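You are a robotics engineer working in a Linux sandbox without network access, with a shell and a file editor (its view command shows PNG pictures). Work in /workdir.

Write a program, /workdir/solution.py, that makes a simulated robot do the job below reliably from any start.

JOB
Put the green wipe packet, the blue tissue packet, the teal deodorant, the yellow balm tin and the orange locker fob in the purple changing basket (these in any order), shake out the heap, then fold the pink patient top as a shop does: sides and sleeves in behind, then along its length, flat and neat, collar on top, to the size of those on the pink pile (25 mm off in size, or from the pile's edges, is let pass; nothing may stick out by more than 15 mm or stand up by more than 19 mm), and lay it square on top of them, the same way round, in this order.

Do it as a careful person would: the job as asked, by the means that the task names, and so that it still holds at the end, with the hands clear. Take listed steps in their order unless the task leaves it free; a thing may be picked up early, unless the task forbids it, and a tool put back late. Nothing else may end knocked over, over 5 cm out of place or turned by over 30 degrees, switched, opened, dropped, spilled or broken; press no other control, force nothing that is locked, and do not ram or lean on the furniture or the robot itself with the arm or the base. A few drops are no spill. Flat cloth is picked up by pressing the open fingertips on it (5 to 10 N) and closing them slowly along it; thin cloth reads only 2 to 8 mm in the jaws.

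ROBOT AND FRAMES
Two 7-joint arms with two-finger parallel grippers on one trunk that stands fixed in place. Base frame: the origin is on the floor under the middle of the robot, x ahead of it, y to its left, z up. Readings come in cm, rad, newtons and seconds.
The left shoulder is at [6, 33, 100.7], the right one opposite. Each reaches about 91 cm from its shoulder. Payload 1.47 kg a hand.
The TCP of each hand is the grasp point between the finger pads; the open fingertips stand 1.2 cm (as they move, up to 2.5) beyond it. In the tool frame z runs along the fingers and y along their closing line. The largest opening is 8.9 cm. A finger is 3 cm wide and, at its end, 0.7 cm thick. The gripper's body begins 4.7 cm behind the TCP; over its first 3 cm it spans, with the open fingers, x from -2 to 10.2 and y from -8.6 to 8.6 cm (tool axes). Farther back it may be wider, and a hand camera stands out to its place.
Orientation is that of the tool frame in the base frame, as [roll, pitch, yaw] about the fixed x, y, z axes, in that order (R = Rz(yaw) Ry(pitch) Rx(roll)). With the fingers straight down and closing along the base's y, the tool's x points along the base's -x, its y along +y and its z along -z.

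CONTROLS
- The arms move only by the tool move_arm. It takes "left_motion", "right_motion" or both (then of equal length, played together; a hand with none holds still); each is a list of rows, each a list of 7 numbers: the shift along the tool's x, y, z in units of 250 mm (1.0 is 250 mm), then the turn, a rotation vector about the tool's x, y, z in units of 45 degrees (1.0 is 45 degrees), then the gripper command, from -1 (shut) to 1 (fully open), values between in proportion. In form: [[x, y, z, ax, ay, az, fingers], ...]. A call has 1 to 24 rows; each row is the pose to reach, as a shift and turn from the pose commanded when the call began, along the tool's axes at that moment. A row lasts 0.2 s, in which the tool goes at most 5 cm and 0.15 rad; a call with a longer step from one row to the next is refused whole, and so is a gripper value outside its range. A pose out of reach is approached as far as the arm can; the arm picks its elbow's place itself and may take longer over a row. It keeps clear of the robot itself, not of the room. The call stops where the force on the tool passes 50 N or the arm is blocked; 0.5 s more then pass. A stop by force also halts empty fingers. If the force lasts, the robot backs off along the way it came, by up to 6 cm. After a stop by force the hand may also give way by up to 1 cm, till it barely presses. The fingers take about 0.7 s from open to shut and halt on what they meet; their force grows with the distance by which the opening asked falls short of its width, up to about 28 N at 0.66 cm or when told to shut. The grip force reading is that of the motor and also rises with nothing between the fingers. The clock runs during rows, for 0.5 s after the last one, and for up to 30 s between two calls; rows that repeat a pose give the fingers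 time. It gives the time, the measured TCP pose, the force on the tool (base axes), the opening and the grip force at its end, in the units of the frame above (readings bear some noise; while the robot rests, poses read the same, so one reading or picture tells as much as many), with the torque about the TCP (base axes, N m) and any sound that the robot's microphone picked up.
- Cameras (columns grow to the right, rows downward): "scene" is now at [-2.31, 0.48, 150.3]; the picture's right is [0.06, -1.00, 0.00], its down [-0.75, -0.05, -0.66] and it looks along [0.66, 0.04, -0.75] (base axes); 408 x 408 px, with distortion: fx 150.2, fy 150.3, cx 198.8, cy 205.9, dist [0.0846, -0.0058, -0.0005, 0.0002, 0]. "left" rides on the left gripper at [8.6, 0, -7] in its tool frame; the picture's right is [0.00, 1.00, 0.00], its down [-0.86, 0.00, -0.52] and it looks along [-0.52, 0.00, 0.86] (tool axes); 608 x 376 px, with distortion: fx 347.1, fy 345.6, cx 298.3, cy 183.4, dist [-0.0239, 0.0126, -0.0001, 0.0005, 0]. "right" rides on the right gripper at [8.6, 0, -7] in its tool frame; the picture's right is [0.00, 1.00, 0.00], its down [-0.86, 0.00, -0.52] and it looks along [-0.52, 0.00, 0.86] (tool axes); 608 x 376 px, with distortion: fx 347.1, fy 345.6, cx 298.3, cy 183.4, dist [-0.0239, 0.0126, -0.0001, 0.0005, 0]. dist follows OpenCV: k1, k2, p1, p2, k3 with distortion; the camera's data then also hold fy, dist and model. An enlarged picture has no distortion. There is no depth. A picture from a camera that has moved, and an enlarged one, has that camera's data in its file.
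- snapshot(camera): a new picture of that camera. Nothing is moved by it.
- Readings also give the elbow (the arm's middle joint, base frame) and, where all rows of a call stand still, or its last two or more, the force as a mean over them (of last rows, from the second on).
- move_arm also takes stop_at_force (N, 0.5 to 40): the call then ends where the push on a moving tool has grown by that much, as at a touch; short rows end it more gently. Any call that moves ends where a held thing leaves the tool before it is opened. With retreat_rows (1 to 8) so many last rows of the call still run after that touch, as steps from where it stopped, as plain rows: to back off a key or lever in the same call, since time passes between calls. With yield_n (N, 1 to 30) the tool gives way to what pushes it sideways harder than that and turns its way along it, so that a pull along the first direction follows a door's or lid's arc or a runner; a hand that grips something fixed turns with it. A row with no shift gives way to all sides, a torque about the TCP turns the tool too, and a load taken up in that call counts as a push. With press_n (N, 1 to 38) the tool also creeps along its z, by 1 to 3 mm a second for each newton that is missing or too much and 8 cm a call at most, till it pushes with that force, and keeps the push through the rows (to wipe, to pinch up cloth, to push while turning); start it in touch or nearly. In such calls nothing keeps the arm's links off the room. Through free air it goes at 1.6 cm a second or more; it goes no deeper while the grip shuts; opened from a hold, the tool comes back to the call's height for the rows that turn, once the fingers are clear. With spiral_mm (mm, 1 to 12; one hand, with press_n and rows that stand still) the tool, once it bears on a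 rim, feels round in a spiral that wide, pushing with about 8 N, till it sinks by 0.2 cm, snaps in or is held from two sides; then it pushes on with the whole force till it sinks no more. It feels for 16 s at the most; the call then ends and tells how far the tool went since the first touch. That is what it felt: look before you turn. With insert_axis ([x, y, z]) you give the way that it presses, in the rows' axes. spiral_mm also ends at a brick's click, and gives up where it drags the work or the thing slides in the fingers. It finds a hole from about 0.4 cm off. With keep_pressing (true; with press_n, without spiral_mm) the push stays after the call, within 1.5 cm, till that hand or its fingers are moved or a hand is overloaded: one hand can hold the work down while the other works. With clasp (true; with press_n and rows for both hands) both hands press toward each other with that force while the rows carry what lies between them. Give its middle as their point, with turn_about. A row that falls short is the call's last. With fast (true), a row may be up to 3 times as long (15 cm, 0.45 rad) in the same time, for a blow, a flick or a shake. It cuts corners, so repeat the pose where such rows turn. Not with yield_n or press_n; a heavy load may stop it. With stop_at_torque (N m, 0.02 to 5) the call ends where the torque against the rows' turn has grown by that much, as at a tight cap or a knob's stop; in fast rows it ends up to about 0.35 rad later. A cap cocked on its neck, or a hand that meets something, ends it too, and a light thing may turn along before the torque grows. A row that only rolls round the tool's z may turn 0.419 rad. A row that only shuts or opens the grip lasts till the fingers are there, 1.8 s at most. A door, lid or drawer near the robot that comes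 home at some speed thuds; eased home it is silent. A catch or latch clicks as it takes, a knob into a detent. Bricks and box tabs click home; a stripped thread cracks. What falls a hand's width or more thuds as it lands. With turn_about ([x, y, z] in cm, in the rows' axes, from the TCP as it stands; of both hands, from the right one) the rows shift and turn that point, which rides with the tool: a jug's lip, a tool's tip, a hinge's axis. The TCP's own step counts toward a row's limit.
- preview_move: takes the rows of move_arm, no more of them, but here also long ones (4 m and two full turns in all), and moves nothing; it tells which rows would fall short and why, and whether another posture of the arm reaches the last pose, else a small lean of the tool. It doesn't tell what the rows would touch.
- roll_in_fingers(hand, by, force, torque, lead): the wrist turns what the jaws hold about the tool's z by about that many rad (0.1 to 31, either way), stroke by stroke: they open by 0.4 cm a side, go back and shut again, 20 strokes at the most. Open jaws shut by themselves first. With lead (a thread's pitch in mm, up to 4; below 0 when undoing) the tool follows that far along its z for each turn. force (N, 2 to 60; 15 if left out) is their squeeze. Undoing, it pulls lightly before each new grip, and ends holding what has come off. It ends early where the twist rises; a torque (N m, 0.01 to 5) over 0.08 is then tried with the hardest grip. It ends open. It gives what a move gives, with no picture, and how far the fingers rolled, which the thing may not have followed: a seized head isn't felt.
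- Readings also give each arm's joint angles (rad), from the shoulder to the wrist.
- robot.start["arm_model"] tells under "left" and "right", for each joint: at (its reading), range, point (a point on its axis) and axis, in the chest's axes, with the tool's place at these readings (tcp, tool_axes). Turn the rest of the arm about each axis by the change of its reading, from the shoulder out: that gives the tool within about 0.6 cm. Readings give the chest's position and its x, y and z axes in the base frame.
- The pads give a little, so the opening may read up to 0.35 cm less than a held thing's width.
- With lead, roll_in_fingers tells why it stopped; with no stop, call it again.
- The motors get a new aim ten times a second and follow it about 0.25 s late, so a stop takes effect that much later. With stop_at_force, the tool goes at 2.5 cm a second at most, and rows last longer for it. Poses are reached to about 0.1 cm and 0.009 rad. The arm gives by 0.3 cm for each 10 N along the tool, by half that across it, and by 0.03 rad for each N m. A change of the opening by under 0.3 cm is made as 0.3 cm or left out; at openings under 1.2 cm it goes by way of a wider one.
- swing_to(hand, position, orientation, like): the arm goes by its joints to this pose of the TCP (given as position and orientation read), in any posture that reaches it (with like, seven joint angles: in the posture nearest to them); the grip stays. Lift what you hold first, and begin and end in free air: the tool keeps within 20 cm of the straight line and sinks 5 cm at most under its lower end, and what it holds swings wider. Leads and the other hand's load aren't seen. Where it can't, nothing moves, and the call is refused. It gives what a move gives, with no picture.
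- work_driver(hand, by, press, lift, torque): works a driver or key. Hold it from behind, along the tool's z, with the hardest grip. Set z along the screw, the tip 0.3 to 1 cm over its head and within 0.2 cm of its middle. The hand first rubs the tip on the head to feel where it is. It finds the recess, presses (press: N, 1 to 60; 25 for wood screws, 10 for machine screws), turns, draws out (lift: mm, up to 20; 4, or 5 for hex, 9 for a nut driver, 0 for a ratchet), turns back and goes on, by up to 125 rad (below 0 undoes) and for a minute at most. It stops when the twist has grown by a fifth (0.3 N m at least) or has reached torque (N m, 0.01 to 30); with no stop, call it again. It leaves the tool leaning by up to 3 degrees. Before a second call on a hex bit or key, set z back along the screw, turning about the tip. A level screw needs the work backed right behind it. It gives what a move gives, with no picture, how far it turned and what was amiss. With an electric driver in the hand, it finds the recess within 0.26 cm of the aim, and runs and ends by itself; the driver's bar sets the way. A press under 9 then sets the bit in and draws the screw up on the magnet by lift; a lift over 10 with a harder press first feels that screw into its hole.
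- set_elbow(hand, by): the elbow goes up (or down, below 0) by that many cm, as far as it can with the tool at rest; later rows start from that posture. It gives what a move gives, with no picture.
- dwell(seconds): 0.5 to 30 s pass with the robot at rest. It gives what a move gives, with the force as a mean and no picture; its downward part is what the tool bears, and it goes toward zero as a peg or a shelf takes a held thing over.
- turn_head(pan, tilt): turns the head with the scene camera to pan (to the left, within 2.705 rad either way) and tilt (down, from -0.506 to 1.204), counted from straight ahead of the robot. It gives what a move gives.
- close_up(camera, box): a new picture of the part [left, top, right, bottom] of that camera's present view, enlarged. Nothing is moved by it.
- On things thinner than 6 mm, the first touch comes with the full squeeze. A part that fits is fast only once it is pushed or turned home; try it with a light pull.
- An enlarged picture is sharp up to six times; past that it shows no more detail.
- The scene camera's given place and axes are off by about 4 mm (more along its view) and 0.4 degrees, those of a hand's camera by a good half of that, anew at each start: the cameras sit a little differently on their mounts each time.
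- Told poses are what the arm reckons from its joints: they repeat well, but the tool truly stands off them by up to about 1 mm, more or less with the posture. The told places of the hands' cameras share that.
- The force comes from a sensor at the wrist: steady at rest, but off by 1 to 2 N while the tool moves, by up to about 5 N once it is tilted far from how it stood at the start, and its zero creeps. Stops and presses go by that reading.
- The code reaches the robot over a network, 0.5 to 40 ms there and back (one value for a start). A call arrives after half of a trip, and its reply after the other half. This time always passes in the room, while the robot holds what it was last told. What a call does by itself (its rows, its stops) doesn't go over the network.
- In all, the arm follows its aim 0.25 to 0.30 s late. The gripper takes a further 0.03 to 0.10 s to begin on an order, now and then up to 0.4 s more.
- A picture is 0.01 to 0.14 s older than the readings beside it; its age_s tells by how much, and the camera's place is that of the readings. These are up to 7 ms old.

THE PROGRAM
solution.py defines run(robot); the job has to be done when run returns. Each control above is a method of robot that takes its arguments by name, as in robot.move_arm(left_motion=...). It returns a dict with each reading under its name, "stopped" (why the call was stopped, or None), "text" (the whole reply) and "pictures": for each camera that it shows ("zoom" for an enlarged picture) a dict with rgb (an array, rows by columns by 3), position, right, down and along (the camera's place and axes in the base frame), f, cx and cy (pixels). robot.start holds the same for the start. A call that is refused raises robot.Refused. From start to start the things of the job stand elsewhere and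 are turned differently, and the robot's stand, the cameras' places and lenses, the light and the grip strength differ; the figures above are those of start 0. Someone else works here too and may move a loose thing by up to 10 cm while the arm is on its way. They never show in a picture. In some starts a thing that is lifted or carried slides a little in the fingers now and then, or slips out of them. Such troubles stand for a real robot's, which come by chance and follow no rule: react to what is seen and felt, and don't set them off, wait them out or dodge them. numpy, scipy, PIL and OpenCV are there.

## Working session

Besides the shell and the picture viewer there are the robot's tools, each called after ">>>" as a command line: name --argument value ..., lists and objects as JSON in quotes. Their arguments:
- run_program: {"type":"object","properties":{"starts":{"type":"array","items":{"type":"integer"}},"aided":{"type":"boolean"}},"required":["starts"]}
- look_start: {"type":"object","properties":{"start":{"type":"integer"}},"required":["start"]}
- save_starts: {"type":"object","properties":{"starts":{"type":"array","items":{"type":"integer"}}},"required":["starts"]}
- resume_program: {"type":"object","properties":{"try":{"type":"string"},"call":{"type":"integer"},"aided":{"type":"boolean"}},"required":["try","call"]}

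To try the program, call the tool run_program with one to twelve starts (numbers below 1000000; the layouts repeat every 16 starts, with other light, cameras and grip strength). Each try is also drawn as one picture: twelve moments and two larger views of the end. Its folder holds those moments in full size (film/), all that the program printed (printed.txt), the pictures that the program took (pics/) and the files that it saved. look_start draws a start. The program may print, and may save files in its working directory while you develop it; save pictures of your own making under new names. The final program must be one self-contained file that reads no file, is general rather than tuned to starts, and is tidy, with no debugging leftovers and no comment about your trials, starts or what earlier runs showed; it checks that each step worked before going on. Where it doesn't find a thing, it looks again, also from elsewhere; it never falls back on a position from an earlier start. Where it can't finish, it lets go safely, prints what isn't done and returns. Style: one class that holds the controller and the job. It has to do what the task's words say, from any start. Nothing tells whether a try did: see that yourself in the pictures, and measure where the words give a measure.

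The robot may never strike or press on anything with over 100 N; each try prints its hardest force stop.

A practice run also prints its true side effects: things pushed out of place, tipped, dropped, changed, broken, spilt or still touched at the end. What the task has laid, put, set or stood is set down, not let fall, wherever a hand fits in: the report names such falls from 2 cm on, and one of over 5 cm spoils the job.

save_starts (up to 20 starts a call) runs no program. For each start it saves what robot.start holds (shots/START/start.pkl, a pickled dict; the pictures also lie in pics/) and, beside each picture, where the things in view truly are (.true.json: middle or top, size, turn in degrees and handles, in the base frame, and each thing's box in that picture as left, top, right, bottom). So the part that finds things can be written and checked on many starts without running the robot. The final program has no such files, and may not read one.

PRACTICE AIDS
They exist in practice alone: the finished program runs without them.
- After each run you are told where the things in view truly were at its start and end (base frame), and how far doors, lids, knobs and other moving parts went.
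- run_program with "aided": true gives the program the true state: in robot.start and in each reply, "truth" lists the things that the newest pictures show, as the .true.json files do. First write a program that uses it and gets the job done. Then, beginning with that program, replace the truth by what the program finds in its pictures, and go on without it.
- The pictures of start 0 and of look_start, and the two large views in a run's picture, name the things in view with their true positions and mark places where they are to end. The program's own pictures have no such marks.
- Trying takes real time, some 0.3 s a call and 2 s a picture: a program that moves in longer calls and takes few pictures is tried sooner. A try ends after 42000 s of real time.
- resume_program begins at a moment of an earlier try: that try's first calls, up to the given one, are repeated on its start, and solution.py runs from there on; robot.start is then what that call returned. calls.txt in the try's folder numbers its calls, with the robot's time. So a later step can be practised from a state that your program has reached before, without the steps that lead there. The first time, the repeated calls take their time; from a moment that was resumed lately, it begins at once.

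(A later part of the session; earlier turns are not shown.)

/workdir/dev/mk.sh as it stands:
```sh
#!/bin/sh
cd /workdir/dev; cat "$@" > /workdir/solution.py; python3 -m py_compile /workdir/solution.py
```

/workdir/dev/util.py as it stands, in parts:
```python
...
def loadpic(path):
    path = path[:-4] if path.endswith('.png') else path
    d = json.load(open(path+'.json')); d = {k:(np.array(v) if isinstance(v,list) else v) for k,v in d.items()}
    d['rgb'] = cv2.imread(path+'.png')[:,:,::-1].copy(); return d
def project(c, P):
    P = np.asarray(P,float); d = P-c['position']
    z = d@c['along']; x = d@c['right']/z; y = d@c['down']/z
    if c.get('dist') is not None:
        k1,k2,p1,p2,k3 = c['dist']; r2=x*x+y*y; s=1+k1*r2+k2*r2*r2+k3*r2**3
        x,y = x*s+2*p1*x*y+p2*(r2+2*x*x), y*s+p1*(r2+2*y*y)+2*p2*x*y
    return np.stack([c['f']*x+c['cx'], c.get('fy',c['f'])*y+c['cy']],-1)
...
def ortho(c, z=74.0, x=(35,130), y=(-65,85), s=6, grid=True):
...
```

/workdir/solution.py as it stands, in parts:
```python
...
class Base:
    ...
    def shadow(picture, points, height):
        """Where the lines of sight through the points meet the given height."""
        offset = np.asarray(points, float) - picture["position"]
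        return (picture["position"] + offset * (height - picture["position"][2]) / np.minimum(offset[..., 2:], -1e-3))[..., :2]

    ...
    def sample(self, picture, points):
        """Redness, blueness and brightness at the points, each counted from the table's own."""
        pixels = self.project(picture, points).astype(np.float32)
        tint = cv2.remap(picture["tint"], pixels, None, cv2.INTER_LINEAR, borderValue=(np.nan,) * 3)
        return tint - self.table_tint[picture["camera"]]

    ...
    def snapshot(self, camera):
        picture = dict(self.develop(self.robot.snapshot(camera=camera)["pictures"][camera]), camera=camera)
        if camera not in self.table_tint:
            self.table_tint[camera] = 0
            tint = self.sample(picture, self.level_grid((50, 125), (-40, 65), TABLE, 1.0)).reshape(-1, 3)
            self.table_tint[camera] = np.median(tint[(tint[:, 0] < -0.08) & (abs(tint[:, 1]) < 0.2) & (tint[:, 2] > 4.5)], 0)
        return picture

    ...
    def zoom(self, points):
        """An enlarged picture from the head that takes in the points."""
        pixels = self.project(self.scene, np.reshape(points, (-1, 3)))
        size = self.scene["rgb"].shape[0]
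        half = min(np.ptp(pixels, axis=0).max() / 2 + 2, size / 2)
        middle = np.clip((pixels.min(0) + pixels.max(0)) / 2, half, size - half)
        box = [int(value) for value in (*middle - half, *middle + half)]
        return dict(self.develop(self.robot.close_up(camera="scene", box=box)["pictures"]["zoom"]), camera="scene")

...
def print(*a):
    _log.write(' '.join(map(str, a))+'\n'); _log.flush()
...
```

View /tmp/a.png

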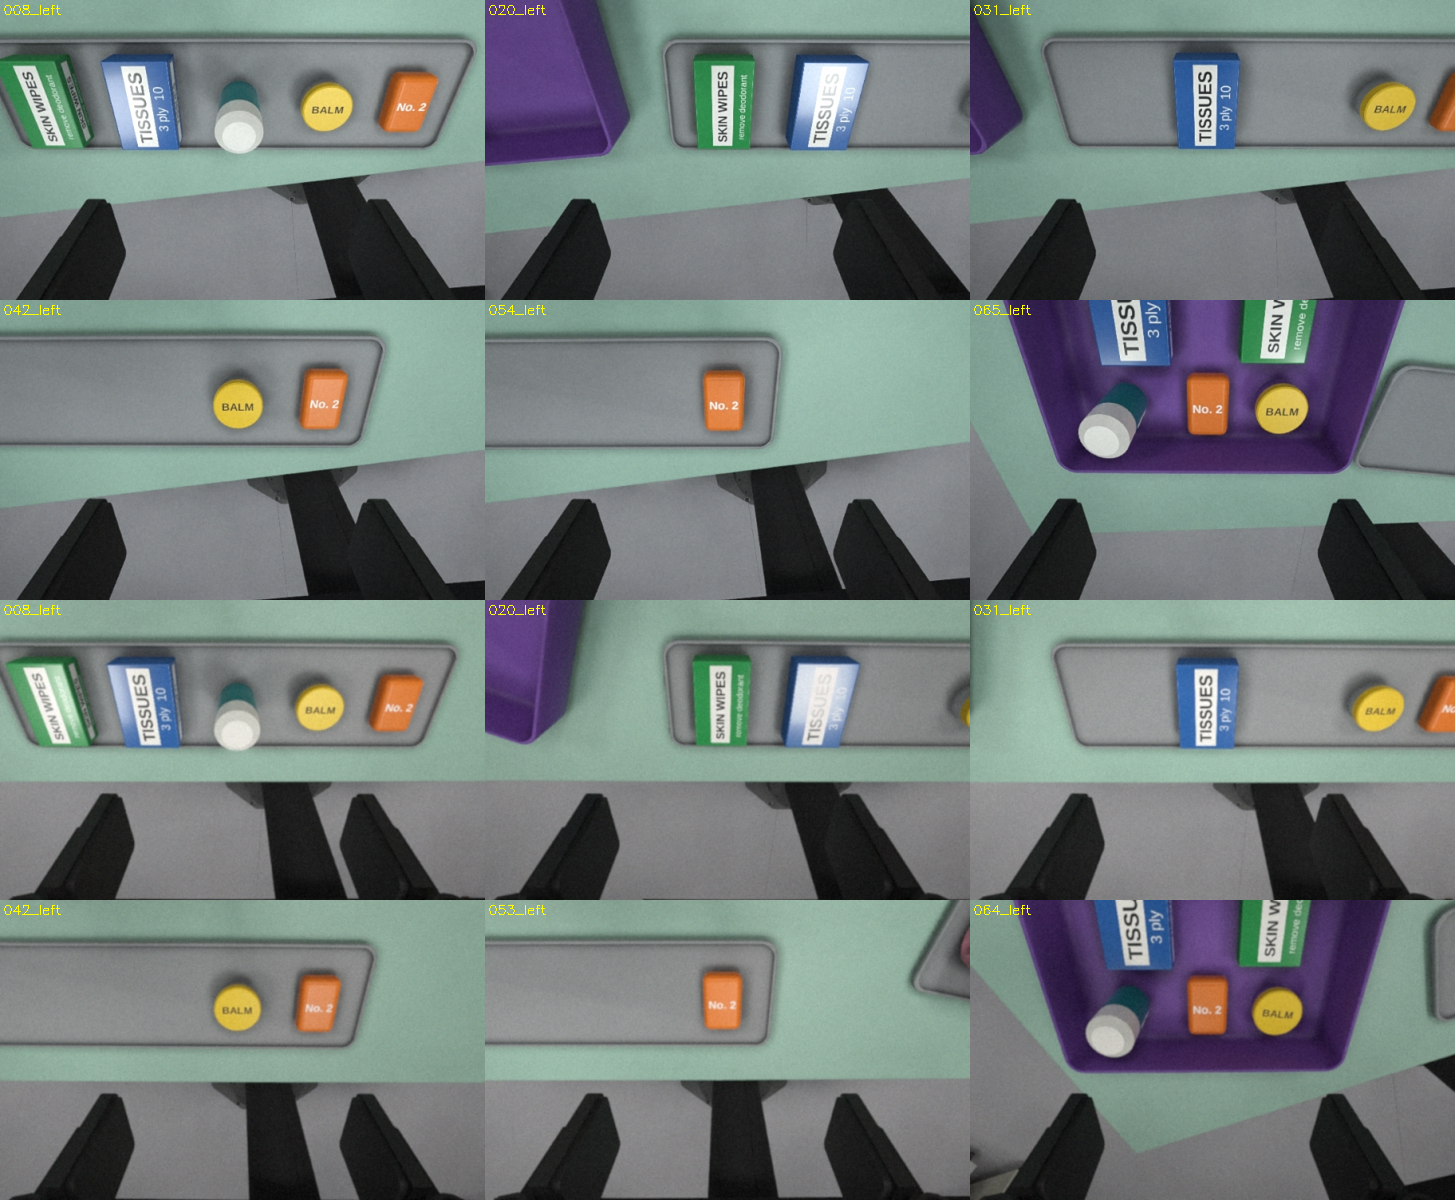

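```bash
mkdir -p /workdir/src; cd /workdir/src
cat > p0.py <<'E'
"""Tidies five toiletries into a basket, shakes out a top, folds it and lays it on its pile.

Lengths are in cm, in the robot's base frame.
"""
import cv2
import numpy as np
from scipy.optimize import least_squares
from scipy.spatial.transform import Rotation

TABLE, TRAY, PILE_TOP = 74.0, 74.4, 78.3
UP = np.array([0.0, 0.0, 1.0])
SIDE = {"left": 1, "right": -1}
OTHER = {"left": "right", "right": "left"}
SHOULDER = {"left": np.array([6.0, 33.0, 100.7]), "right": np.array([6.0, -33.0, 100.7])}
WRIST = np.array([7.6, 0.0, 24.7])  # from the wrist to the grasp point, in the axes of an unrolled tool
PARK = {"left": (42, 58, 108), "right": (42, -52, 108)}
ELBOW_UP = [0, -0.3, 0, 2.2, 0, 0.8, 0]
WIDE = 8.9

# Colours: ranges of log(red / green) and log(blue / green), counted from those of the table.
COLOURS = {
    "teal": ((-3, -0.3), (-0.05, 0.33)),
    "green": ((-3, -0.15), (-3, -0.15)),
    "blue": ((-3, 0.1), (0.36, 3)),
    "yellow": ((0.1, 0.48), (-3, -0.35)),
    "orange": ((0.52, 3), (-3, -0.17)),
    "purple": ((0.25, 3), (0.48, 3)),
    "pink": ((0.33, 3), (-0.05, 0.42)),
}

# Name: place in the basket, and the ways its coloured part can lie (length, width, height, height of the grip).
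# A length of 0 stands for an upright cylinder.
ITEMS = {
    "teal deodorant": ((-4.0, 5.8), [(0, 3.0, 1.7, 5.1), (3.6, 3.0, 3.0, 2.8)]),
    "green wipe packet": ((2.9, -4.4), [(7.0, 4.2, 2.0, 2.75), (7.0, 2.0, 4.2, 3.5)]),
    "blue tissue packet": ((2.9, 4.4), [(7.0, 4.5, 2.2, 2.75), (7.0, 2.2, 4.5, 3.5)]),
    "yellow balm tin": ((-4.0, -5.4), [(0, 3.6, 2.2, 2.85), (3.6, 2.2, 3.0, 3.0)]),
    "orange locker fob": ((-4.0, -0.2), [(4.6, 3.0, 1.6, 2.85), (4.6, 1.6, 3.0, 3.0)]),
}
#CONSTANTS


class Job:
    def __init__(self, robot):
        self.robot = robot
        self.reply = robot.start
        self.aim = {hand: self.pose(hand) for hand in SIDE}
        self.jaws = {hand: WIDE for hand in SIDE}
        self.table_tint = {}
        self.head_error = np.eye(3)
        self.scene = self.pile = self.basket = None

    # ---- Moving

    def pose(self, hand):
        turn = Rotation.from_euler("xyz", self.reply[hand + "_orientation"]).as_matrix()
        return np.array(self.reply[hand + "_position"], float), turn

    def place(self, hand):
        return self.aim[hand][0]

    def opening(self, hand):
        return self.reply[hand + "_opening"]

    def force(self, hand):
        return np.array(self.reply[hand + "_contact_force"], float)

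    @staticmethod
    def tool(heading, lean, spin=0.0):
        """Fingers down, leaning toward the heading, then rolled about themselves (degrees)."""
        return Rotation.from_euler("ZYZ", [heading, 180 - lean, 180 + spin], degrees=True).as_matrix()

    @staticmethod
    def bearing(hand, point):
        x, y = np.asarray(point[:2]) - SHOULDER[hand][:2]
        return np.degrees(np.arctan2(y, x))

    def outward(self, hand, point, least=0.0, limit=62.0, ridge=None):
        """The tool leaning away from its shoulder just enough to reach the point.

        With ridge, it is rolled so that the finger pads lie along that compass direction.
        """
        heading = self.bearing(hand, point)
        leans = np.radians(np.arange(least, 111))
        offset = np.asarray(point, float) - SHOULDER[hand]
        spans = np.hypot(np.hypot(*offset[:2]) - WRIST[0] * np.cos(leans) - WRIST[2] * np.sin(leans),
                         offset[2] - WRIST[0] * np.sin(leans) + WRIST[2] * np.cos(leans))
        lean = np.degrees(leans[np.argmin(np.maximum(spans, limit))])
        return self.tool(heading, lean, 0.0 if ridge is None else heading - ridge)

    def play(self, paths, **options):
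        """Plays rows of (position, orientation, opening) for one hand or both; tells if they all ran."""
        count = max(map(len, paths.values()))
        paths = {hand: rows + rows[-1:] * (count - len(rows)) for hand, rows in paths.items()}
        for first in range(0, count, 24):
            motions = {}
            for hand, rows in paths.items():
                origin, axes = self.aim[hand]
                motions[hand + "_motion"] = [
                    [*axes.T @ (point - origin) / 25, *Rotation.from_matrix(axes.T @ turn).as_rotvec() / (np.pi / 4),
                     float(np.clip(2 * jaws / WIDE - 1, -1, 1))] for point, turn, jaws in rows[first:first + 24]]
            self.reply = self.robot.move_arm(**motions, **options)
            there = not self.reply["stopped"]
            for hand, rows in paths.items():
                point, turn, self.jaws[hand] = rows[first:first + 24][-1]
                got = self.pose(hand)
                miss = max(np.linalg.norm(got[0] - point), 15 * Rotation.from_matrix(turn.T @ got[1]).magnitude())
                self.aim[hand] = got if self.reply["stopped"] or "press_n" in options else (point, turn)
                if miss > 1.5:
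                    self.aim[hand], there = got, False
            if not there:
                return False
        return True

    def go(self, *legs, step=4.8, rest=0, **options):
        """Moves through legs, each {hand: (position, orientation or None, opening if it changes)}."""
        hands = {hand for leg in legs for hand in leg}
        paths = {hand: [(*self.aim[hand], self.jaws[hand])] for hand in hands}
        for leg in legs:
            moves = {}
            for hand in hands:
                start, axes, jaws = paths[hand][-1]
                point, turn, jaws = (*leg.get(hand, (start, None)), jaws)[:3]
                swing = np.zeros(3) if turn is None else Rotation.from_matrix(axes.T @ turn).as_rotvec()
                moves[hand] = start, np.array(point, float) - start, axes, swing, jaws
            need = max(max(np.linalg.norm(m[1]) / step, np.linalg.norm(m[3]) * 33 / max(step, 4.8)) for m in moves.values())
            count = max(1, int(np.ceil(need)))
            for hand, (start, shift, axes, swing, jaws) in moves.items():
                paths[hand] += [(start + shift * part, axes @ Rotation.from_rotvec(swing * part).as_matrix(), jaws)
                                for part in np.arange(1, count + 1) / count]
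        if step > 4.9:
            options["fast"] = True
        return self.play({hand: rows[1:] + rows[-1:] * rest for hand, rows in paths.items()}, **options)

    def at(self, hand, point, *jaws, **style):
        """A leg that takes one hand to the point."""
        point = np.array(point, float)
        return {hand: (point, self.outward(hand, point, **style), *jaws)}

    def shifted(self, shift, *hands):
        """A leg that shifts the hands without turning them."""
        return {hand: (self.place(hand) + shift, None) for hand in hands}

    def parked(self, hand):
        return self.at(hand, PARK[hand], WIDE, least=20)

    def grip(self, **openings):
        return self.play({hand: [(*self.aim[hand], jaws)] for hand, jaws in openings.items()})

    def get_ready(self):
        for hand in SIDE:
            point, turn, _ = self.parked(hand)[hand]
            angles = Rotation.from_matrix(turn).as_euler("xyz")
            self.reply = self.robot.swing_to(hand=hand, position=point.tolist(), orientation=angles.tolist(), like=ELBOW_UP)
            self.aim[hand] = self.pose(hand)
        self.reply = self.robot.turn_head(pan=0.15, tilt=0.6)
        self.scene = self.snapshot("scene")

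E
cat > p1.py <<'E'
    # ---- Seeing

    @staticmethod
    def project(picture, points):
        offset = np.asarray(points, float) - picture["position"]
        depth = np.maximum(offset @ picture["along"], 1e-3)
        x, y = np.clip(offset @ picture["right"] / depth, -3, 3), np.clip(offset @ picture["down"] / depth, -3, 3)
        k1, k2, p1, p2, k3 = picture["dist"]
        r2 = np.minimum(x * x + y * y, 5)
        scale = 1 + k1 * r2 + k2 * r2 ** 2 + k3 * r2 ** 3
        x, y = x * scale + 2 * p1 * x * y + p2 * (r2 + 2 * x * x), y * scale + p1 * (r2 + 2 * y * y) + 2 * p2 * x * y
        return np.stack([picture["f"] * x + picture["cx"], picture["fy"] * y + picture["cy"]], -1)

    @staticmethod
    def shadow(picture, points, height):
        """Where the lines of sight through the points meet the given height."""
        offset = np.asarray(points, float) - picture["position"]
        return (picture["position"] + offset * (height - picture["position"][2]) / np.minimum(offset[..., 2:], -1e-3))[..., :2]

    def develop(self, raw, camera):
        picture = {key: np.array(raw[key], float) for key in ("position", "right", "down", "along", "f", "cx", "cy")}
        picture.update(camera=camera, fy=raw.get("fy") or raw["f"], dist=np.zeros(5) if raw.get("dist") is None else raw["dist"])
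        if camera == "scene":
            for axis in ("right", "down", "along"):
                picture[axis] = self.head_error @ picture[axis]
        level = np.log(cv2.GaussianBlur(np.asarray(raw["rgb"], np.float32), (0, 0), 0.8) + 4)
        picture["tint"] = np.dstack([level[..., 0] - level[..., 1], level[..., 2] - level[..., 1], level[..., 1]])
        if camera not in self.table_tint:
            self.table_tint[camera] = 0
            tint = self.sample(picture, self.level_grid((50, 125), (-40, 65), TABLE, 1.0)).reshape(-1, 3)
            self.table_tint[camera] = np.median(tint[(tint[:, 0] < -0.1) & (abs(tint[:, 1]) < 0.2) & (tint[:, 2] > 4.4)], 0)
        return picture

    def snapshot(self, camera):
        return self.develop(self.robot.snapshot(camera=camera)["pictures"][camera], camera)

    def zoom(self, points):
        """An enlarged picture from the head that takes in the points."""
        pixels = self.project(self.scene, np.reshape(points, (-1, 3)))
        size = self.scene["tint"].shape[0]
        half = min(np.ptp(pixels, axis=0).max() / 2 + 2, size / 2)
        middle = np.clip((pixels.min(0) + pixels.max(0)) / 2, half, size - half)
        box = [int(value) for value in (*middle - half, *middle + half)]
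        return self.develop(self.robot.close_up(camera="scene", box=box)["pictures"]["zoom"], "scene")

    def sample(self, picture, points):
        """Redness, blueness and brightness at the points, each counted from the table's own."""
        pixels = self.project(picture, points).astype(np.float32)
        tint = cv2.remap(picture["tint"], pixels, None, cv2.INTER_LINEAR, borderValue=(np.nan,) * 3)
        return tint - self.table_tint[picture["camera"]]

    def shows(self, picture, grid, colour):
        """Where the picture shows the colour at the grid's points."""
        tint = self.sample(picture, grid)
        mask = tint[..., 2] > -1.9
        for channel, (low, high) in enumerate(COLOURS[colour]):
            mask &= (tint[..., channel] > low) & (tint[..., channel] < high)
        return cv2.morphologyEx(mask.astype(np.uint8), cv2.MORPH_OPEN, np.ones((3, 3), np.uint8)) > 0

    @staticmethod
    def level_grid(xs, ys, height, pitch):
        x, y = np.meshgrid(np.arange(*xs, pitch), np.arange(*ys, pitch), indexing="ij")
        return np.dstack([x, y, np.full_like(x, height)])

    @staticmethod
    def patches(mask, least=1, bridge=1):
        """The connected parts of a mask, the largest first; gaps of up to bridge cells don't part them."""
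        grown = cv2.dilate(mask.astype(np.uint8), np.ones((bridge, bridge), np.uint8))
        labels = cv2.connectedComponents(grown)[1] * mask
        areas = np.bincount(labels.ravel())[1:]
        return [labels == label + 1 for label in np.argsort(-areas)[:6] if areas[label] >= least]

    @staticmethod
    def turned(angle):
        return np.array([[np.cos(angle), -np.sin(angle)], [np.sin(angle), np.cos(angle)]])

    @staticmethod
    def rim(length, width, height, rounding=0.0):
        """Points round a level rectangle with rounded corners; without a length, round a circle."""
        length, rounding = (length, rounding) if length else (width, width / 2)
        angles = (np.arange(24) + 0.5) * np.pi / 12
        ways = np.c_[np.cos(angles), np.sin(angles)]
        return np.c_[np.sign(ways) * [length / 2 - rounding, width / 2 - rounding] + ways * rounding, np.full(24, height)]

    def fit_solid(self, picture, spots, solid):
        """The place, turn and misfit of a solid whose outline, cast on the table, goes round the spots."""
        angles = np.arange(72) * np.pi / 36
        ways = np.array([np.cos(angles), np.sin(angles)])
        hull = cv2.convexHull(spots[:, :2].astype(np.float32))[:, 0]
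        seen = (hull @ ways).max(0)

        def misfit(pose):
            points = np.c_[solid[:, :2] @ self.turned(pose[2]).T + pose[:2], solid[:, 2]]
            return (self.shadow(picture, points, TABLE) @ ways).max(0) - seen

        fits = [least_squares(misfit, [*hull.mean(0), angle], loss="soft_l1", f_scale=0.15, max_nfev=25) for angle in (-0.7, 0.02, 0.7, 1.5)]
        best = min(fits, key=lambda fit: fit.cost)
        return best.x[:2], (best.x[2] + np.pi / 2) % np.pi - np.pi / 2, np.abs(best.fun).mean()

    def find(self, picture, colour, solids, region, pitch):
        """The best match in the region for one of the solids: (place, turn, misfit, which solid), or None."""
        grid = self.level_grid(*region, TABLE, pitch)
        least = min(np.prod(np.ptp(solid[:, :2], axis=0)) for solid in solids) / 6 / pitch ** 2
        fits = [(*self.fit_solid(picture, grid[patch], solid), which)
                for patch in self.patches(self.shows(picture, grid, colour), least, bridge=7)[:3]
                for which, solid in enumerate(solids)]
        return min(fits, key=lambda fit: fit[2] * (1 + fit[3]), default=None)

    def find_basket(self, picture):
        solid = np.vstack([self.rim(15, 20, TABLE + 5, 1.0), self.rim(13.4, 18.4, TABLE, 1.0)])
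        return self.find(picture, "purple", [solid], ((44, 105), (20, 92)), 0.2)

    def find_pile(self, picture):
        solid = np.vstack([self.rim(*PILE, PILE_TOP - 0.3, 0.8), self.rim(*PILE, TRAY + 0.8, 0.8)])
        return self.find(picture, "pink", [solid], ((44, 112), (-62, 12)), 0.2)

    def find_item(self, picture, name):
        solids = [np.vstack([self.rim(length, width, height, 0.3) for height in (TRAY, TRAY + tall)])
                  for length, width, tall, _ in ITEMS[name][1]]
        return self.find(picture, name.split()[0], solids, ((45, 100), (-20, 80)), 0.15)

E
cat > /workdir/dev/build.py <<'E'
#!/usr/bin/env python3
# usage: build.py [--final] [extra dev files...]   joins src/p*.py into solution.py
import sys, glob, re, py_compile
args = sys.argv[1:]; final = '--final' in args; args = [a for a in args if a != '--final']
parts = [open(f).read() for f in sorted(glob.glob('/workdir/src/p*.py'))]
text = ''.join(parts).replace('#CONSTANTS\n', open('/workdir/src/constants.txt').read())
if final: text = ''.join(l for l in text.splitlines(True) if not l.rstrip().endswith('#D'))
for a in args: text += '\n' + open('/workdir/dev/' + a).read()
open('/workdir/solution.py', 'w').write(text); py_compile.compile('/workdir/solution.py', doraise=True); print(len(text.splitlines()), 'lines')
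E
chmod +x /workdir/dev/build.py
cat > constants.txt <<'E'

PILE = (34.0, 26.6)  # length and width of a folded top
E
cat > /workdir/dev/off.py <<'E'
import sys, importlib.util, subprocess, json, glob, os, re, ast, pickle
sys.path.insert(0,'/workdir/dev')
from util import *
np.set_printoptions(precision=2,suppress=True,linewidth=220)
parts=''.join(open(f).read() for f in sorted(glob.glob('/workdir/src/p*.py'))).replace('#CONSTANTS\n', open('/workdir/src/constants.txt').read())
exec(compile(parts,'job','exec'))
def job():
    j=Job.__new__(Job); j.table_tint={}; j.head_error=np.eye(3); return j
def pic(j,f):
    cam='left' if 'left' in f else 'right' if 'right' in f else 'scene'
    return j.develop(loadpic(f),cam)
def layout(s):
    T={}
    for f in glob.glob(f'/workdir/shots/{s%16}/pics/*.true.json'):
        for t in json.load(open(f))['things']: T.setdefault(t['name'],t)
    return T
E
cat > /tmp/t.py <<'E'
exec(open('/workdir/dev/off.py').read())
import time
for s in range(100,112):
    j=job(); T=layout(s); fs=sorted(glob.glob(f'/workdir/runs/012_start{s}/pics/0[0-6]*left.png'))[1:]
    out=[]
    for f,name in zip(fs,ITEMS):
        p=pic(j,f); t0=time.process_time(); r=j.find_item(p,name); dt=time.process_time()-t0
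        if name not in T: out.append('-'); continue
        out.append(f"{name[:4]} {r[0]-T[name]['centre'][:2]} {(np.degrees(r[1])-T[name]['yaw']+45)%90-45:.0f} m{r[2]:.2f} w{r[3]}" if r else 'none')
    print(s,' | '.join(out),round(dt,2))
    j=job(); pic(j,f'/workdir/runs/012_start{s}/pics/005_scene.png'); p=pic(j,f'/workdir/runs/012_start{s}/pics/006_zoom.png'); b=j.find_basket(p); q=j.find_pile(p)
    print('    basket',b[0]-T['cubicle basket']['top'][:2],round(np.degrees(b[1])-90-T['cubicle basket']['yaw']),round(b[2],2),'pile',q[0],round(np.degrees(q[1])-90),round(q[2],2))
E
cd /workdir; python3 /tmp/t.py
```

```text
100 teal [ 1.6  -0.18] -21 m0.69 w0 | gree [ 0.24 -0.02] 1 m0.10 w0 | blue [0.29 0.02] 0 m0.09 w0 | yell [ 0.18 -0.05] 24 m0.11 w0 | oran [ 0.34 -0.05] 2 m0.17 w0 0.05
    basket [-1.01  0.4 ] 3 0.59 pile [ 71.71 -24.78] -84 0.62
101 teal [ 1.4  -0.02] 44 m0.82 w0 | gree [-0.11 -0.15] -1 m0.09 w0 | blue [ 0.03 -0.17] -1 m0.15 w0 | yell [-0.18 -0.1 ] 29 m0.21 w0 | oran [ 0.03 -0.14] -1 m0.28 w0 0.05
    basket [-1.77 -0.42] 0 0.63 pile [ 72.34 -27.52] -93 0.95
102 teal [ 1.2 -0.4] -1 m0.77 w0 | gree [-0.12 -0.38] 0 m0.10 w0 | blue [-0.08 -0.33] 0 m0.14 w0 | yell [-0.25 -0.38] -6 m0.21 w0 | oran [-0.03 -0.26] -1 m0.30 w0 0.06
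    basket [0.03 0.02] 0 0.41 pile [ 69.66 -28.87] -84 1.09
103 teal [ 1.67 -0.32] 2 m0.78 w0 | gree [ 0.17 -0.19] -0 m0.07 w0 | blue [ 0.15 -0.14] -0 m0.03 w0 | yell [ 0.02 -0.19] -23 m0.13 w0 | oran [ 0.26 -0.16] 0 m0.18 w0 0.06
    basket [-0.67 -0.02] 0 0.55 pile [ 72.91 -28.76] -92 0.93
104 teal [1.48 0.28] -38 m0.79 w0 | gree [0.11 0.2 ] -1 m0.09 w0 | blue [0.13 0.21] -0 m0.13 w0 | yell [-0.01  0.19] -13 m0.20 w0 | oran [0.12 0.25] 2 m0.27 w0 0.06
    basket [0.76 0.65] 0 0.25 pile [ 71.91 -30.41] -89 0.62
105 teal [1.74 0.03] -26 m0.84 w0 | gree [ 0.14 -0.03] 1 m0.04 w0 | blue [ 0.18 -0.01] 1 m0.08 w0 | yell [0.11 0.04] -36 m0.16 w0 | oran [0.37 0.03] 3 m0.25 w0 0.06
    basket [-0.22  0.46] 1 0.26 pile [ 71.22 -29.54] -92 0.8
106 teal [ 1.36 -0.02] -5 m0.74 w0 | gree [0.13 0.02] -0 m0.03 w0 | blue [0.08 0.  ] -0 m0.07 w0 | yell [-0.08 -0.  ] 45 m0.17 w0 | oran [0.11 0.  ] -0 m0.25 w0 0.06
    basket [0.71 1.5 ] 0 0.37 pile [ 74.12 -21.18] -87 0.56
107 teal [0.95 0.12] 25 m0.74 w0 | gree [-0.37 -0.04] 0 m0.02 w0 | blue [-0.24 -0.01] 0 m0.04 w0 | yell [-0.47 -0.  ] 0 m0.17 w0 | oran [-0.22 -0.02] 0 m0.22 w0 0.05
    basket [0.04 0.05] 1 0.43 pile [ 73.62 -22.99] -78 0.87
108 teal [1.6 0.3] -5 m0.79 w0 | gree [0.17 0.14] -0 m0.07 w0 | blue [0.13 0.15] -0 m0.12 w0 | yell [0.05 0.17] 15 m0.19 w0 | oran [0.29 0.16] -0 m0.25 w0 0.05
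    basket [-1.98 -0.84] -1 0.63 pile [ 71.62 -28.76] -99 0.85
109 teal [1.64 0.15] -14 m0.82 w0 | gree [0.07 0.26] 0 m0.04 w0 | blue [0.08 0.26] -0 m0.08 w0 | yell [0.02 0.34] -24 m0.16 w0 | oran [0.14 0.27] 1 m0.24 w0 0.06
    basket [ 0.43 -0.06] 0 0.35 pile [ 73.56 -29.43] -84 0.69
110 teal [ 1.36 -0.14] -17 m0.81 w0 | gree [-0.1  -0.18] 1 m0.07 w0 | blue [-0.   -0.24] 0 m0.13 w0 | yell [-0.23 -0.22] -12 m0.19 w0 | oran [ 0.05 -0.39] -1 m0.25 w0 0.06
    basket [-1.39 -0.48] 0 0.65 pile [ 72.9  -17.35] -80 0.91
111 teal [1.53 0.17] 11 m0.76 w0 | gree [0.21 0.09] 0 m0.05 w0 | blue [0.33 0.11] 0 m0.07 w0 | yell [0.08 0.06] 1 m0.17 w0 | oran [0.34 0.03] 1 m0.23 w0 0.06
    basket [0.52 0.08] 1 0.43 pile [ 72.52 -23.22] -85 0.74
```

```bash
cd /workdir; cat > /tmp/t.py <<'E'
exec(open('/workdir/dev/off.py').read())
ims=[]
for s in range(100,112):
    j=job(); T=layout(s); f=sorted(glob.glob(f'/workdir/runs/012_start{s}/pics/0[0-6]*left.png'))[1]
    p=pic(j,f); c=np.array(T['teal deodorant']['centre'])
    P=np.array([[[c[0]+1.5,c[1],z] for z in (74.7,75.5,76.3,77,78,79,79.8)]+[[c[0],c[1],80.6],[c[0]+3,c[1]+3,74.4],[c[0]-3,c[1]+3.2,74.4]]])
    t=j.sample(p,P)[0]
    if s<106: print(s,j.table_tint['left'],'r',t[:,0],'b',t[:,1],'L',t[:,2])
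    else: print(s,j.table_tint['left'],'L',t[:,2])
    ims.append(cv2.imread(f)[60:220,240:360])
cv2.imwrite('/tmp/a.png',np.hstack(ims))
E
python3 /tmp/t.py
```

```text
100 [-0.21 -0.08  5.18] r [-0.54 -0.53 -0.6  -0.59  0.17  0.18  0.19  0.19  0.16  0.15] b [0.1  0.09 0.09 0.1  0.05 0.05 0.04 0.06 0.11 0.09] L [-0.66 -0.62 -0.65 -0.66 -0.08 -0.06  0.16  0.32 -0.35 -0.18]
101 [-0.19 -0.08  5.2 ] r [ 0.08 -0.47 -0.52 -0.53 -0.57  0.14  0.15  0.19  0.15  0.16] b [0.09 0.09 0.1  0.1  0.1  0.05 0.04 0.06 0.1  0.09] L [-0.74 -0.79 -0.7  -0.68 -0.69 -0.11 -0.1   0.33 -0.24 -0.15]
102 [-0.21 -0.05  5.13] r [ 0.15 -0.26 -0.52 -0.52 -0.56  0.07  0.17  0.19  0.16  0.17] b [0.1  0.11 0.11 0.11 0.1  0.06 0.05 0.06 0.1  0.09] L [-0.7  -0.85 -0.77 -0.74 -0.72 -0.24 -0.14  0.3  -0.46 -0.15]
103 [-0.16 -0.1   5.19] r [-0.52 -0.51 -0.55 -0.56  0.06  0.16  0.18  0.19  0.16  0.16] b [0.09 0.09 0.1  0.09 0.06 0.04 0.05 0.06 0.09 0.09] L [-0.78 -0.69 -0.7  -0.69 -0.22 -0.1   0.05  0.28 -0.36 -0.17]
104 [-0.23 -0.03  5.15] r [-0.3  -0.47 -0.5  -0.5  -0.49  0.17  0.16  0.19  0.15  0.17] b [0.11 0.11 0.11 0.1  0.1  0.06 0.05 0.05 0.11 0.09] L [-0.89 -0.79 -0.76 -0.74 -0.78 -0.2  -0.2   0.3  -0.33 -0.16]
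105 [-0.23 -0.03  5.25] r [-0.48 -0.47 -0.52 -0.51  0.12  0.15  0.18  0.2   0.15  0.16] b [0.1  0.11 0.1  0.1  0.05 0.04 0.04 0.03 0.1  0.09] L [-0.8  -0.73 -0.73 -0.72 -0.21 -0.15  0.1   0.31 -0.31 -0.15]
106 [-0.19 -0.08  5.12] L [-0.91 -0.77 -0.75 -0.74 -0.73 -0.15 -0.14  0.28 -0.33 -0.2 ]
107 [-0.17 -0.12  4.97] L [-0.67 -0.83 -0.8  -0.75 -0.74 -0.74 -0.12  0.31 -0.26 -0.16]
108 [-0.18 -0.1   5.17] L [-0.75 -0.71 -0.69 -0.66 -0.24 -0.1   0.11  0.28 -0.27 -0.18]
109 [-0.24 -0.02  5.13] L [-0.85 -0.76 -0.73 -0.74 -0.58 -0.19 -0.07  0.29 -0.36 -0.18]
110 [-0.2  -0.12  5.08] L [-0.76 -0.79 -0.69 -0.68 -0.68 -0.09 -0.08  0.33 -0.32 -0.17]
111 [-0.24 -0.06  4.99] L [-0.77 -0.7  -0.7  -0.7  -0.23 -0.12  0.12  0.36 -0.28 -0.12]
```

View /tmp/a.png

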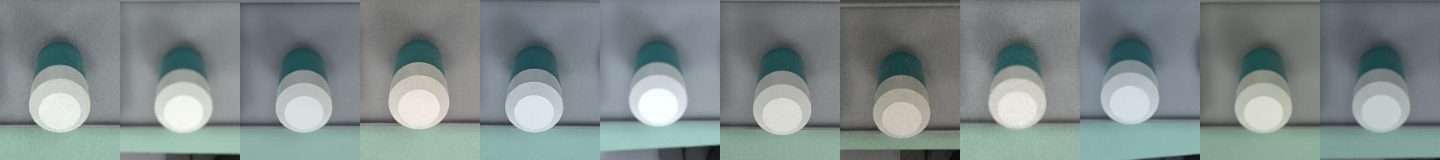

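```bash
cd /workdir/src
python3 - <<'E'
s=open('p0.py').read()
s=s.replace("[(0, 3.0, 1.7, 5.1), (3.6, 3.0, 3.0, 2.8)]","[(0, 3.0, 3.6, 5.1), (3.8, 3.0, 2.4, 2.85)]").replace("(0, 3.6, 2.2, 2.85), (3.6, 2.2, 3.0, 3.0)","(0, 3.6, 2.0, 2.85), (3.6, 2.2, 3.0, 3.0)")
open('p0.py','w').write(s)
s=open('p1.py').read()
s=s.replace("""        return self.find(picture, name.split()[0]""","""        if "deodorant" in name:  # upright, its cap hides the half that is turned away
            solids[0] = solids[0][solids[0][:, 0] > 0]
        return self.find(picture, name.split()[0]""")
open('p1.py','w').write(s)
E
cat > p2.py <<'E'
    def look_down(self, hand, spot, height, jaws=WIDE):
        """A picture from the hand's camera, held nearly straight over the spot."""
        way = np.radians(self.bearing(hand, spot))
        self.go(self.at(hand, (spot[0] - 6 * np.cos(way), spot[1] - 6 * np.sin(way), height), jaws, least=22))
        return self.snapshot(hand)

    def locate(self, hand, finder, guesses, height, misfit):
        """Looks down on one guess after another, and again on a poor match, until the finder is sure."""
        for guess in guesses:
            for _ in range(2):
                found = finder(self.look_down(hand, guess, height))
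                print('locate', guess, found)  #D
                if found is None:
                    break
                if found[2] < misfit:
                    return found
                guess = found[0]
        return None

    def survey(self):
        """Finds the pile and the basket with the hands' cameras, and trues the head's camera up on them."""
        self.head_error = np.eye(3)
        seen = [self.find_pile(self.zoom(self.level_grid((46, 101, 54), (-52, 4, 55), TABLE, 1)[..., :3])),
                self.find_basket(self.zoom(self.level_grid((46, 86), (34, 80), TABLE, 13)))]
        self.pile = self.locate("right", self.find_pile, [(seen[0] or [(72, -25)])[0], (72, -15), (72, -35)], 120, 0.9)
        self.go(self.parked("right"))
        self.basket = self.locate("left", self.find_basket, [(seen[1] or [(64, 55)])[0], (64, 45), (64, 65)], 100, 0.6)
        if self.pile is None or self.basket is None:
            raise LookupError("the pile or the basket is not to be seen")
        if all(seen):
            sights = [[np.append(found[0], TABLE + 3) - self.scene["position"] for found in pair]
                      for pair in ((self.pile, self.basket), seen)]
            error = Rotation.align_vectors(*sights)[0]
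            print('head', seen, np.degrees(error.as_rotvec()).round(2).tolist())  #D
            if error.magnitude() < 0.03:
                self.head_error = error.as_matrix()

    # ---- The toiletries

    def in_basket(self, spot):
        return all(abs((spot - self.basket[0]) @ self.turned(self.basket[1])) < (7, 9.5))

    def pick(self, name, found):
        """Takes the item, looking again on the way down; gives its width and its height in the hand, or None."""
        for above in (11.5, 5.0):
            spot, angle, _, which = found
            length, width, _, height = ITEMS[name][1][which]
            turn = self.tool(np.degrees(angle if length else self.row), 8)
            self.go({"left": ((*spot, TRAY + height + above), turn, WIDE if above > 6 else width + 1.7)})
            again = self.find_item(self.snapshot("left"), name)
            print('pick', name, found, again)  #D
            if again is None or np.linalg.norm(again[0] - spot) > (2.5 if above > 6 else 1.0):
                self.go(self.shifted((13 - above) * UP, "left"))
                return None
            if above > 6:
                found = again
        down = self.go({"left": ((*spot, TRAY + height), turn)}, stop_at_force=8)
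        if down:
            self.grip(left=width - 0.45)
        if down and abs(self.opening("left") - width) < 0.41:
            return width, height
        self.grip(left=width + 1.7)
        self.go(self.shifted(12 * UP, "left"))
        return None

    def set_down(self, name, width, height):
        """Carries the held item over the basket and lowers it to the floor of its slot."""
        def over_slot(lift):
            slot = self.basket[0] + self.turned(self.basket[1]) @ ITEMS[name][0]
            return {"left": ((*slot, TRAY + height + lift), self.tool(np.degrees(self.basket[1]), 8))}

        if not self.go(self.shifted(8 * UP, "left"), over_slot(8)):
            return False
        return self.go(over_slot(1.5)) and self.lower(over_slot(-0.6), width)

    def lower(self, leg, width):
        self.go(leg, stop_at_force=3)
        held = self.opening("left") > width - 0.41
        self.grip(left=width + 0.9)
        return held

    def stow(self, name):
        for _ in range(6):
            found = self.locate("left", lambda picture: self.find_item(picture, name),
                                [(58, 22), (58, 42), (58, 2), (74, 22), (70, 50)], 101, 0.7)
            if found is None:
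                return False
            held = self.pick(name, found)
            if held is None:
                continue
            done = self.set_down(name, *held)
            self.go({"left": ((*self.place("left")[:2], 89), None)})
            if done:
                return True
        return False

E
cat > /tmp/t.py <<'E'
exec(open('/workdir/dev/off.py').read())
for s in range(100,112):
    j=job(); T=layout(s); fs=sorted(glob.glob(f'/workdir/runs/012_start{s}/pics/0[0-6]*left.png'))[1:]
    p=pic(j,fs[0]); out=[]
    for name in ITEMS:
        r=j.find_item(p,name)
        out.append(f"{name[:4]} {r[0]-T[name]['centre'][:2]} {(np.degrees(r[1])-T[name]['yaw']+45)%90-45:.0f} m{r[2]:.2f} w{r[3]}" if r else 'none')
    print(s,' | '.join(out))
E
cd /workdir; python3 /tmp/t.py; grep -E "^#(1[0-9]|2[0-9]|[5-6][0-9]) " runs/012_start102/log.txt | sed -E 's/TRUTH \{[^}]*\}//; s/ j \[[^]]*\]//' | cut -c1-230 | head -24
```

```text
100 teal [ 2.64 -0.34] -16 m0.65 w0 | gree [0.32 0.61] -2 m0.12 w0 | blue [0.52 0.02] 5 m0.47 w0 | yell [ 0.04 -0.46] -6 m0.14 w0 | oran [ 0.26 -0.51] -1 m0.21 w0
101 teal [ 1.1  -0.06] -1 m0.78 w0 | gree [-0.05 -0.34] -1 m0.18 w0 | blue [ 0.25 -0.69] -1 m0.67 w0 | yell [-0.26 -0.21] 14 m0.23 w0 | oran [-0.02  0.11] -1 m0.34 w0
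102 teal [ 2.22 -0.58] -36 m0.72 w0 | gree [-0.12 -0.54] -1 m0.20 w0 | blue [-0.01 -0.72] -1 m0.64 w0 | yell [-0.36 -0.35] -26 m0.23 w0 | oran [-0.02  0.04] -1 m0.36 w0
103 teal [ 2.62 -0.46] -38 m0.71 w0 | gree [0.26 0.21] -2 m0.11 w0 | blue [ 0.34 -0.22] 2 m0.51 w0 | yell [-0.1  -0.54] 7 m0.15 w0 | oran [ 0.19 -0.46] -3 m0.26 w0
104 teal [2.47 0.14] -38 m0.74 w0 | gree [0.13 0.18] -1 m0.15 w0 | blue [ 0.28 -0.16] 2 m0.62 w0 | yell [-0.12  0.15] -43 m0.20 w0 | oran [0.06 0.42] -3 m0.33 w0
105 teal [ 1.43 -0.11] 4 m0.79 w0 | gree [0.25 0.11] 0 m0.13 w0 | blue [ 0.38 -0.32] -1 m0.60 w0 | yell [ 0.01 -0.11] -6 m0.20 w0 | oran [0.28 0.13] -1 m0.32 w0
106 teal [1.18 0.  ] -0 m0.72 w0 | gree [0.12 0.03] -1 m0.10 w0 | blue [ 0.25 -0.3 ] -0 m0.59 w0 | yell [-0.18 -0.19] 15 m0.21 w0 | oran [0.07 0.08] 0 m0.32 w0
107 teal [0.76 0.03] 5 m0.71 w0 | gree [-0.41  0.13] -0 m0.10 w0 | blue [-0.16 -0.19] 0 m0.58 w0 | yell [-0.52 -0.22] -45 m0.18 w0 | oran [-0.15 -0.02] 0 m0.29 w0
108 teal [1.4  0.13] 5 m0.75 w0 | gree [0.26 0.2 ] -0 m0.50 w0 | blue [ 0.34 -0.32] 0 m0.67 w0 | yell [-0.03  0.09] 20 m0.21 w0 | oran [0.21 0.4 ] 0 m0.34 w0
109 teal [ 2.57 -0.04] -39 m0.75 w0 | gree [0.16 0.4 ] -2 m0.13 w0 | blue [0.26 0.01] 1 m0.56 w0 | yell [-0.07  0.18] -24 m0.19 w0 | oran [0.08 0.33] 1 m0.31 w0
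110 teal [ 1.1  -0.32] 8 m0.78 w0 | gree [-0.16 -0.3 ] -1 m0.17 w0 | blue [ 0.07 -0.69] -2 m0.67 w0 | yell [-0.32 -0.33] 33 m0.21 w0 | oran [ 0.01 -0.07] -2 m0.32 w0
111 teal [1.34 0.19] 1 m0.73 w0 | gree [0.24 0.27] 0 m0.11 w0 | blue [ 0.4  -0.19] 1 m0.63 w0 | yell [ 0.02 -0.05] 6 m0.19 w0 | oran [0.3  0.13] 1 m0.30 w0
#10 15s move_arm  t 16.0 late 0.3 | l [57.2 18.6 79.4] F [0.2 0.  0.2] o 2.99 
#11 20s move_arm  t 19.5 late 0.2 | l [56.1 59.1 80.8] F [ 0.1 -0.3 -0.9] o 2.99 
#12 22s move_arm  t 21.1 late 0.9 | l [56.2 59.1 79.4] F [0.6 0.2 0.3] o 2.99 stopped in row 1 (left hand): the force on the tool changed by as much as was asked; the commanded pose now lies on the row's line, as far along as the 
#13 23s move_arm  t 22.1 late 0.3 | l [56.2 59.1 79.3] F [0.1 0.1 0.1] o 3.87 
#14 24s move_arm  t 23.5 late 0.3 | l [56.1 59.3 90.5] F [ 0.2 -0.1 -0.4] o 3.87 
#15 25s move_arm  t 25.3 late 0.1 | l [59.5 33.2 89.1] F [-0.3  0.1 -0.3] o 8.89 
#16 26s snapshot 
#17 26s move_arm  t 26.3 late 0.1 | l [59.4 33.1 81.1] F [ 0.2 -0.3  0. ] o 5.77 
#18 28s move_arm  t 28.5 late 1.5 | l [59.4 33.1 77.1] F [-0.1 -0.2 -0.3] o 5.77 
#19 29s move_arm  t 29.7 late 0.5 | l [59.4 33.1 77.1] F [ 0.   0.1 -0.4] o 4.21 
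#20 33s move_arm  t 32.2 late 0.2 | l [63.  49.1 78.5] F [-0.1  0.1 -0.7] o 4.21 
#21 35s move_arm  t 33.7 late 0.8 | l [63.  49.1 77.1] F [0.5 0.1 0.4] o 4.21 stopped in row 1 (left hand): the force on the tool changed by as much as was asked; the commanded pose now lies on the row's line, as far along as the 
#22 36s move_arm  t 34.7 late 0.3 | l [63.  49.1 77.1] F [-0.1 -0.1 -0.1] o 5.12 
#23 37s move_arm  t 36.7 late 0.9 | l [63.  49.  87.9] F [ 0.2  0.  -0.3] o 5.12 
#24 39s move_arm  t 39.1 late 0.9 | l [58.3 25.7 88.9] F [-0.1  0.3 -0.2] o 8.89 
#25 40s snapshot 
#26 41s move_arm  t 40.9 late 0.9 | l [58.3 25.6 81. ] F [-0.1  0.  -0.4] o 6.08 
#27 43s move_arm  t 43.1 late 1.5 | l [58.4 25.6 77. ] F [ 0.1 -0.2  0.2] o 6.08 
#28 44s move_arm  t 44.1 late 0.3 | l [58.4 25.6 77. ] F [ 0.1 -0.2  0.4] o 4.45 
#29 49s move_arm  t 47.2 late 0.2 | l [63.  57.8 78.6] F [ 0.   0.1 -0.7] o 4.45 
#50 89s move_arm  t 81.6 late 0.1 | l [56.  53.2 88.2] F [-0.1  0.1  0. ] o 3.93 
#51 90s move_arm  t 83.2 late 0.9 | l [56.1 53.2 88.2] F [ 0.2 -0.1 -0.1] o 8.89 
#52 91s snapshot 
#53 92s move_arm  t 85.0 late 0.1 | l [ 42.   58.1 108. ] F [ 0.4 -0.1 -0.3] o 8.89 
```

```bash
cd /workdir; cat > /tmp/t.py <<'E'
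exec(open('/workdir/dev/off.py').read())
s=106; j=job(); T=layout(s); fs=sorted(glob.glob(f'/workdir/runs/012_start{s}/pics/0[0-6]*left.png'))[1:]
p=pic(j,fs[0]); raw=loadpic(fs[0]); S=30
c=T['teal deodorant']['centre']; X=(c[0]-7,c[0]+7); Y=(c[1]-18,c[1]+18)
im=ortho(raw,74,X,Y,S,grid=False)
g=j.level_grid(X,Y,74,1/S)[::-1,::-1].copy()
for col in ('teal','blue','yellow','orange','green'):
    m=j.shows(p,g,col).astype(np.uint8); cs,_=cv2.findContours(m,cv2.RETR_LIST,cv2.CHAIN_APPROX_NONE); cv2.drawContours(im,cs,-1,(0,0,255),1)
for name in ITEMS:
    l,w,h,_=ITEMS[name][1][0]; t=T[name]
    for z in (74.4,74.4+h):
        P=j.rim(l,w,z,0.3); P[:,:2]+=t['centre'][:2]; q=j.shadow(p,P,74); cv2.polylines(im,[np.int32(np.c_[(Y[1]-q[:,1])*S,(X[1]-q[:,0])*S])],True,(0,255,255),1)
cv2.imwrite('/tmp/a.png',im); print(p['position'],c)
E
python3 /tmp/t.py
```

```text
[67.36 29.66 95.75] [58.5, 29.6, 77.5]
```

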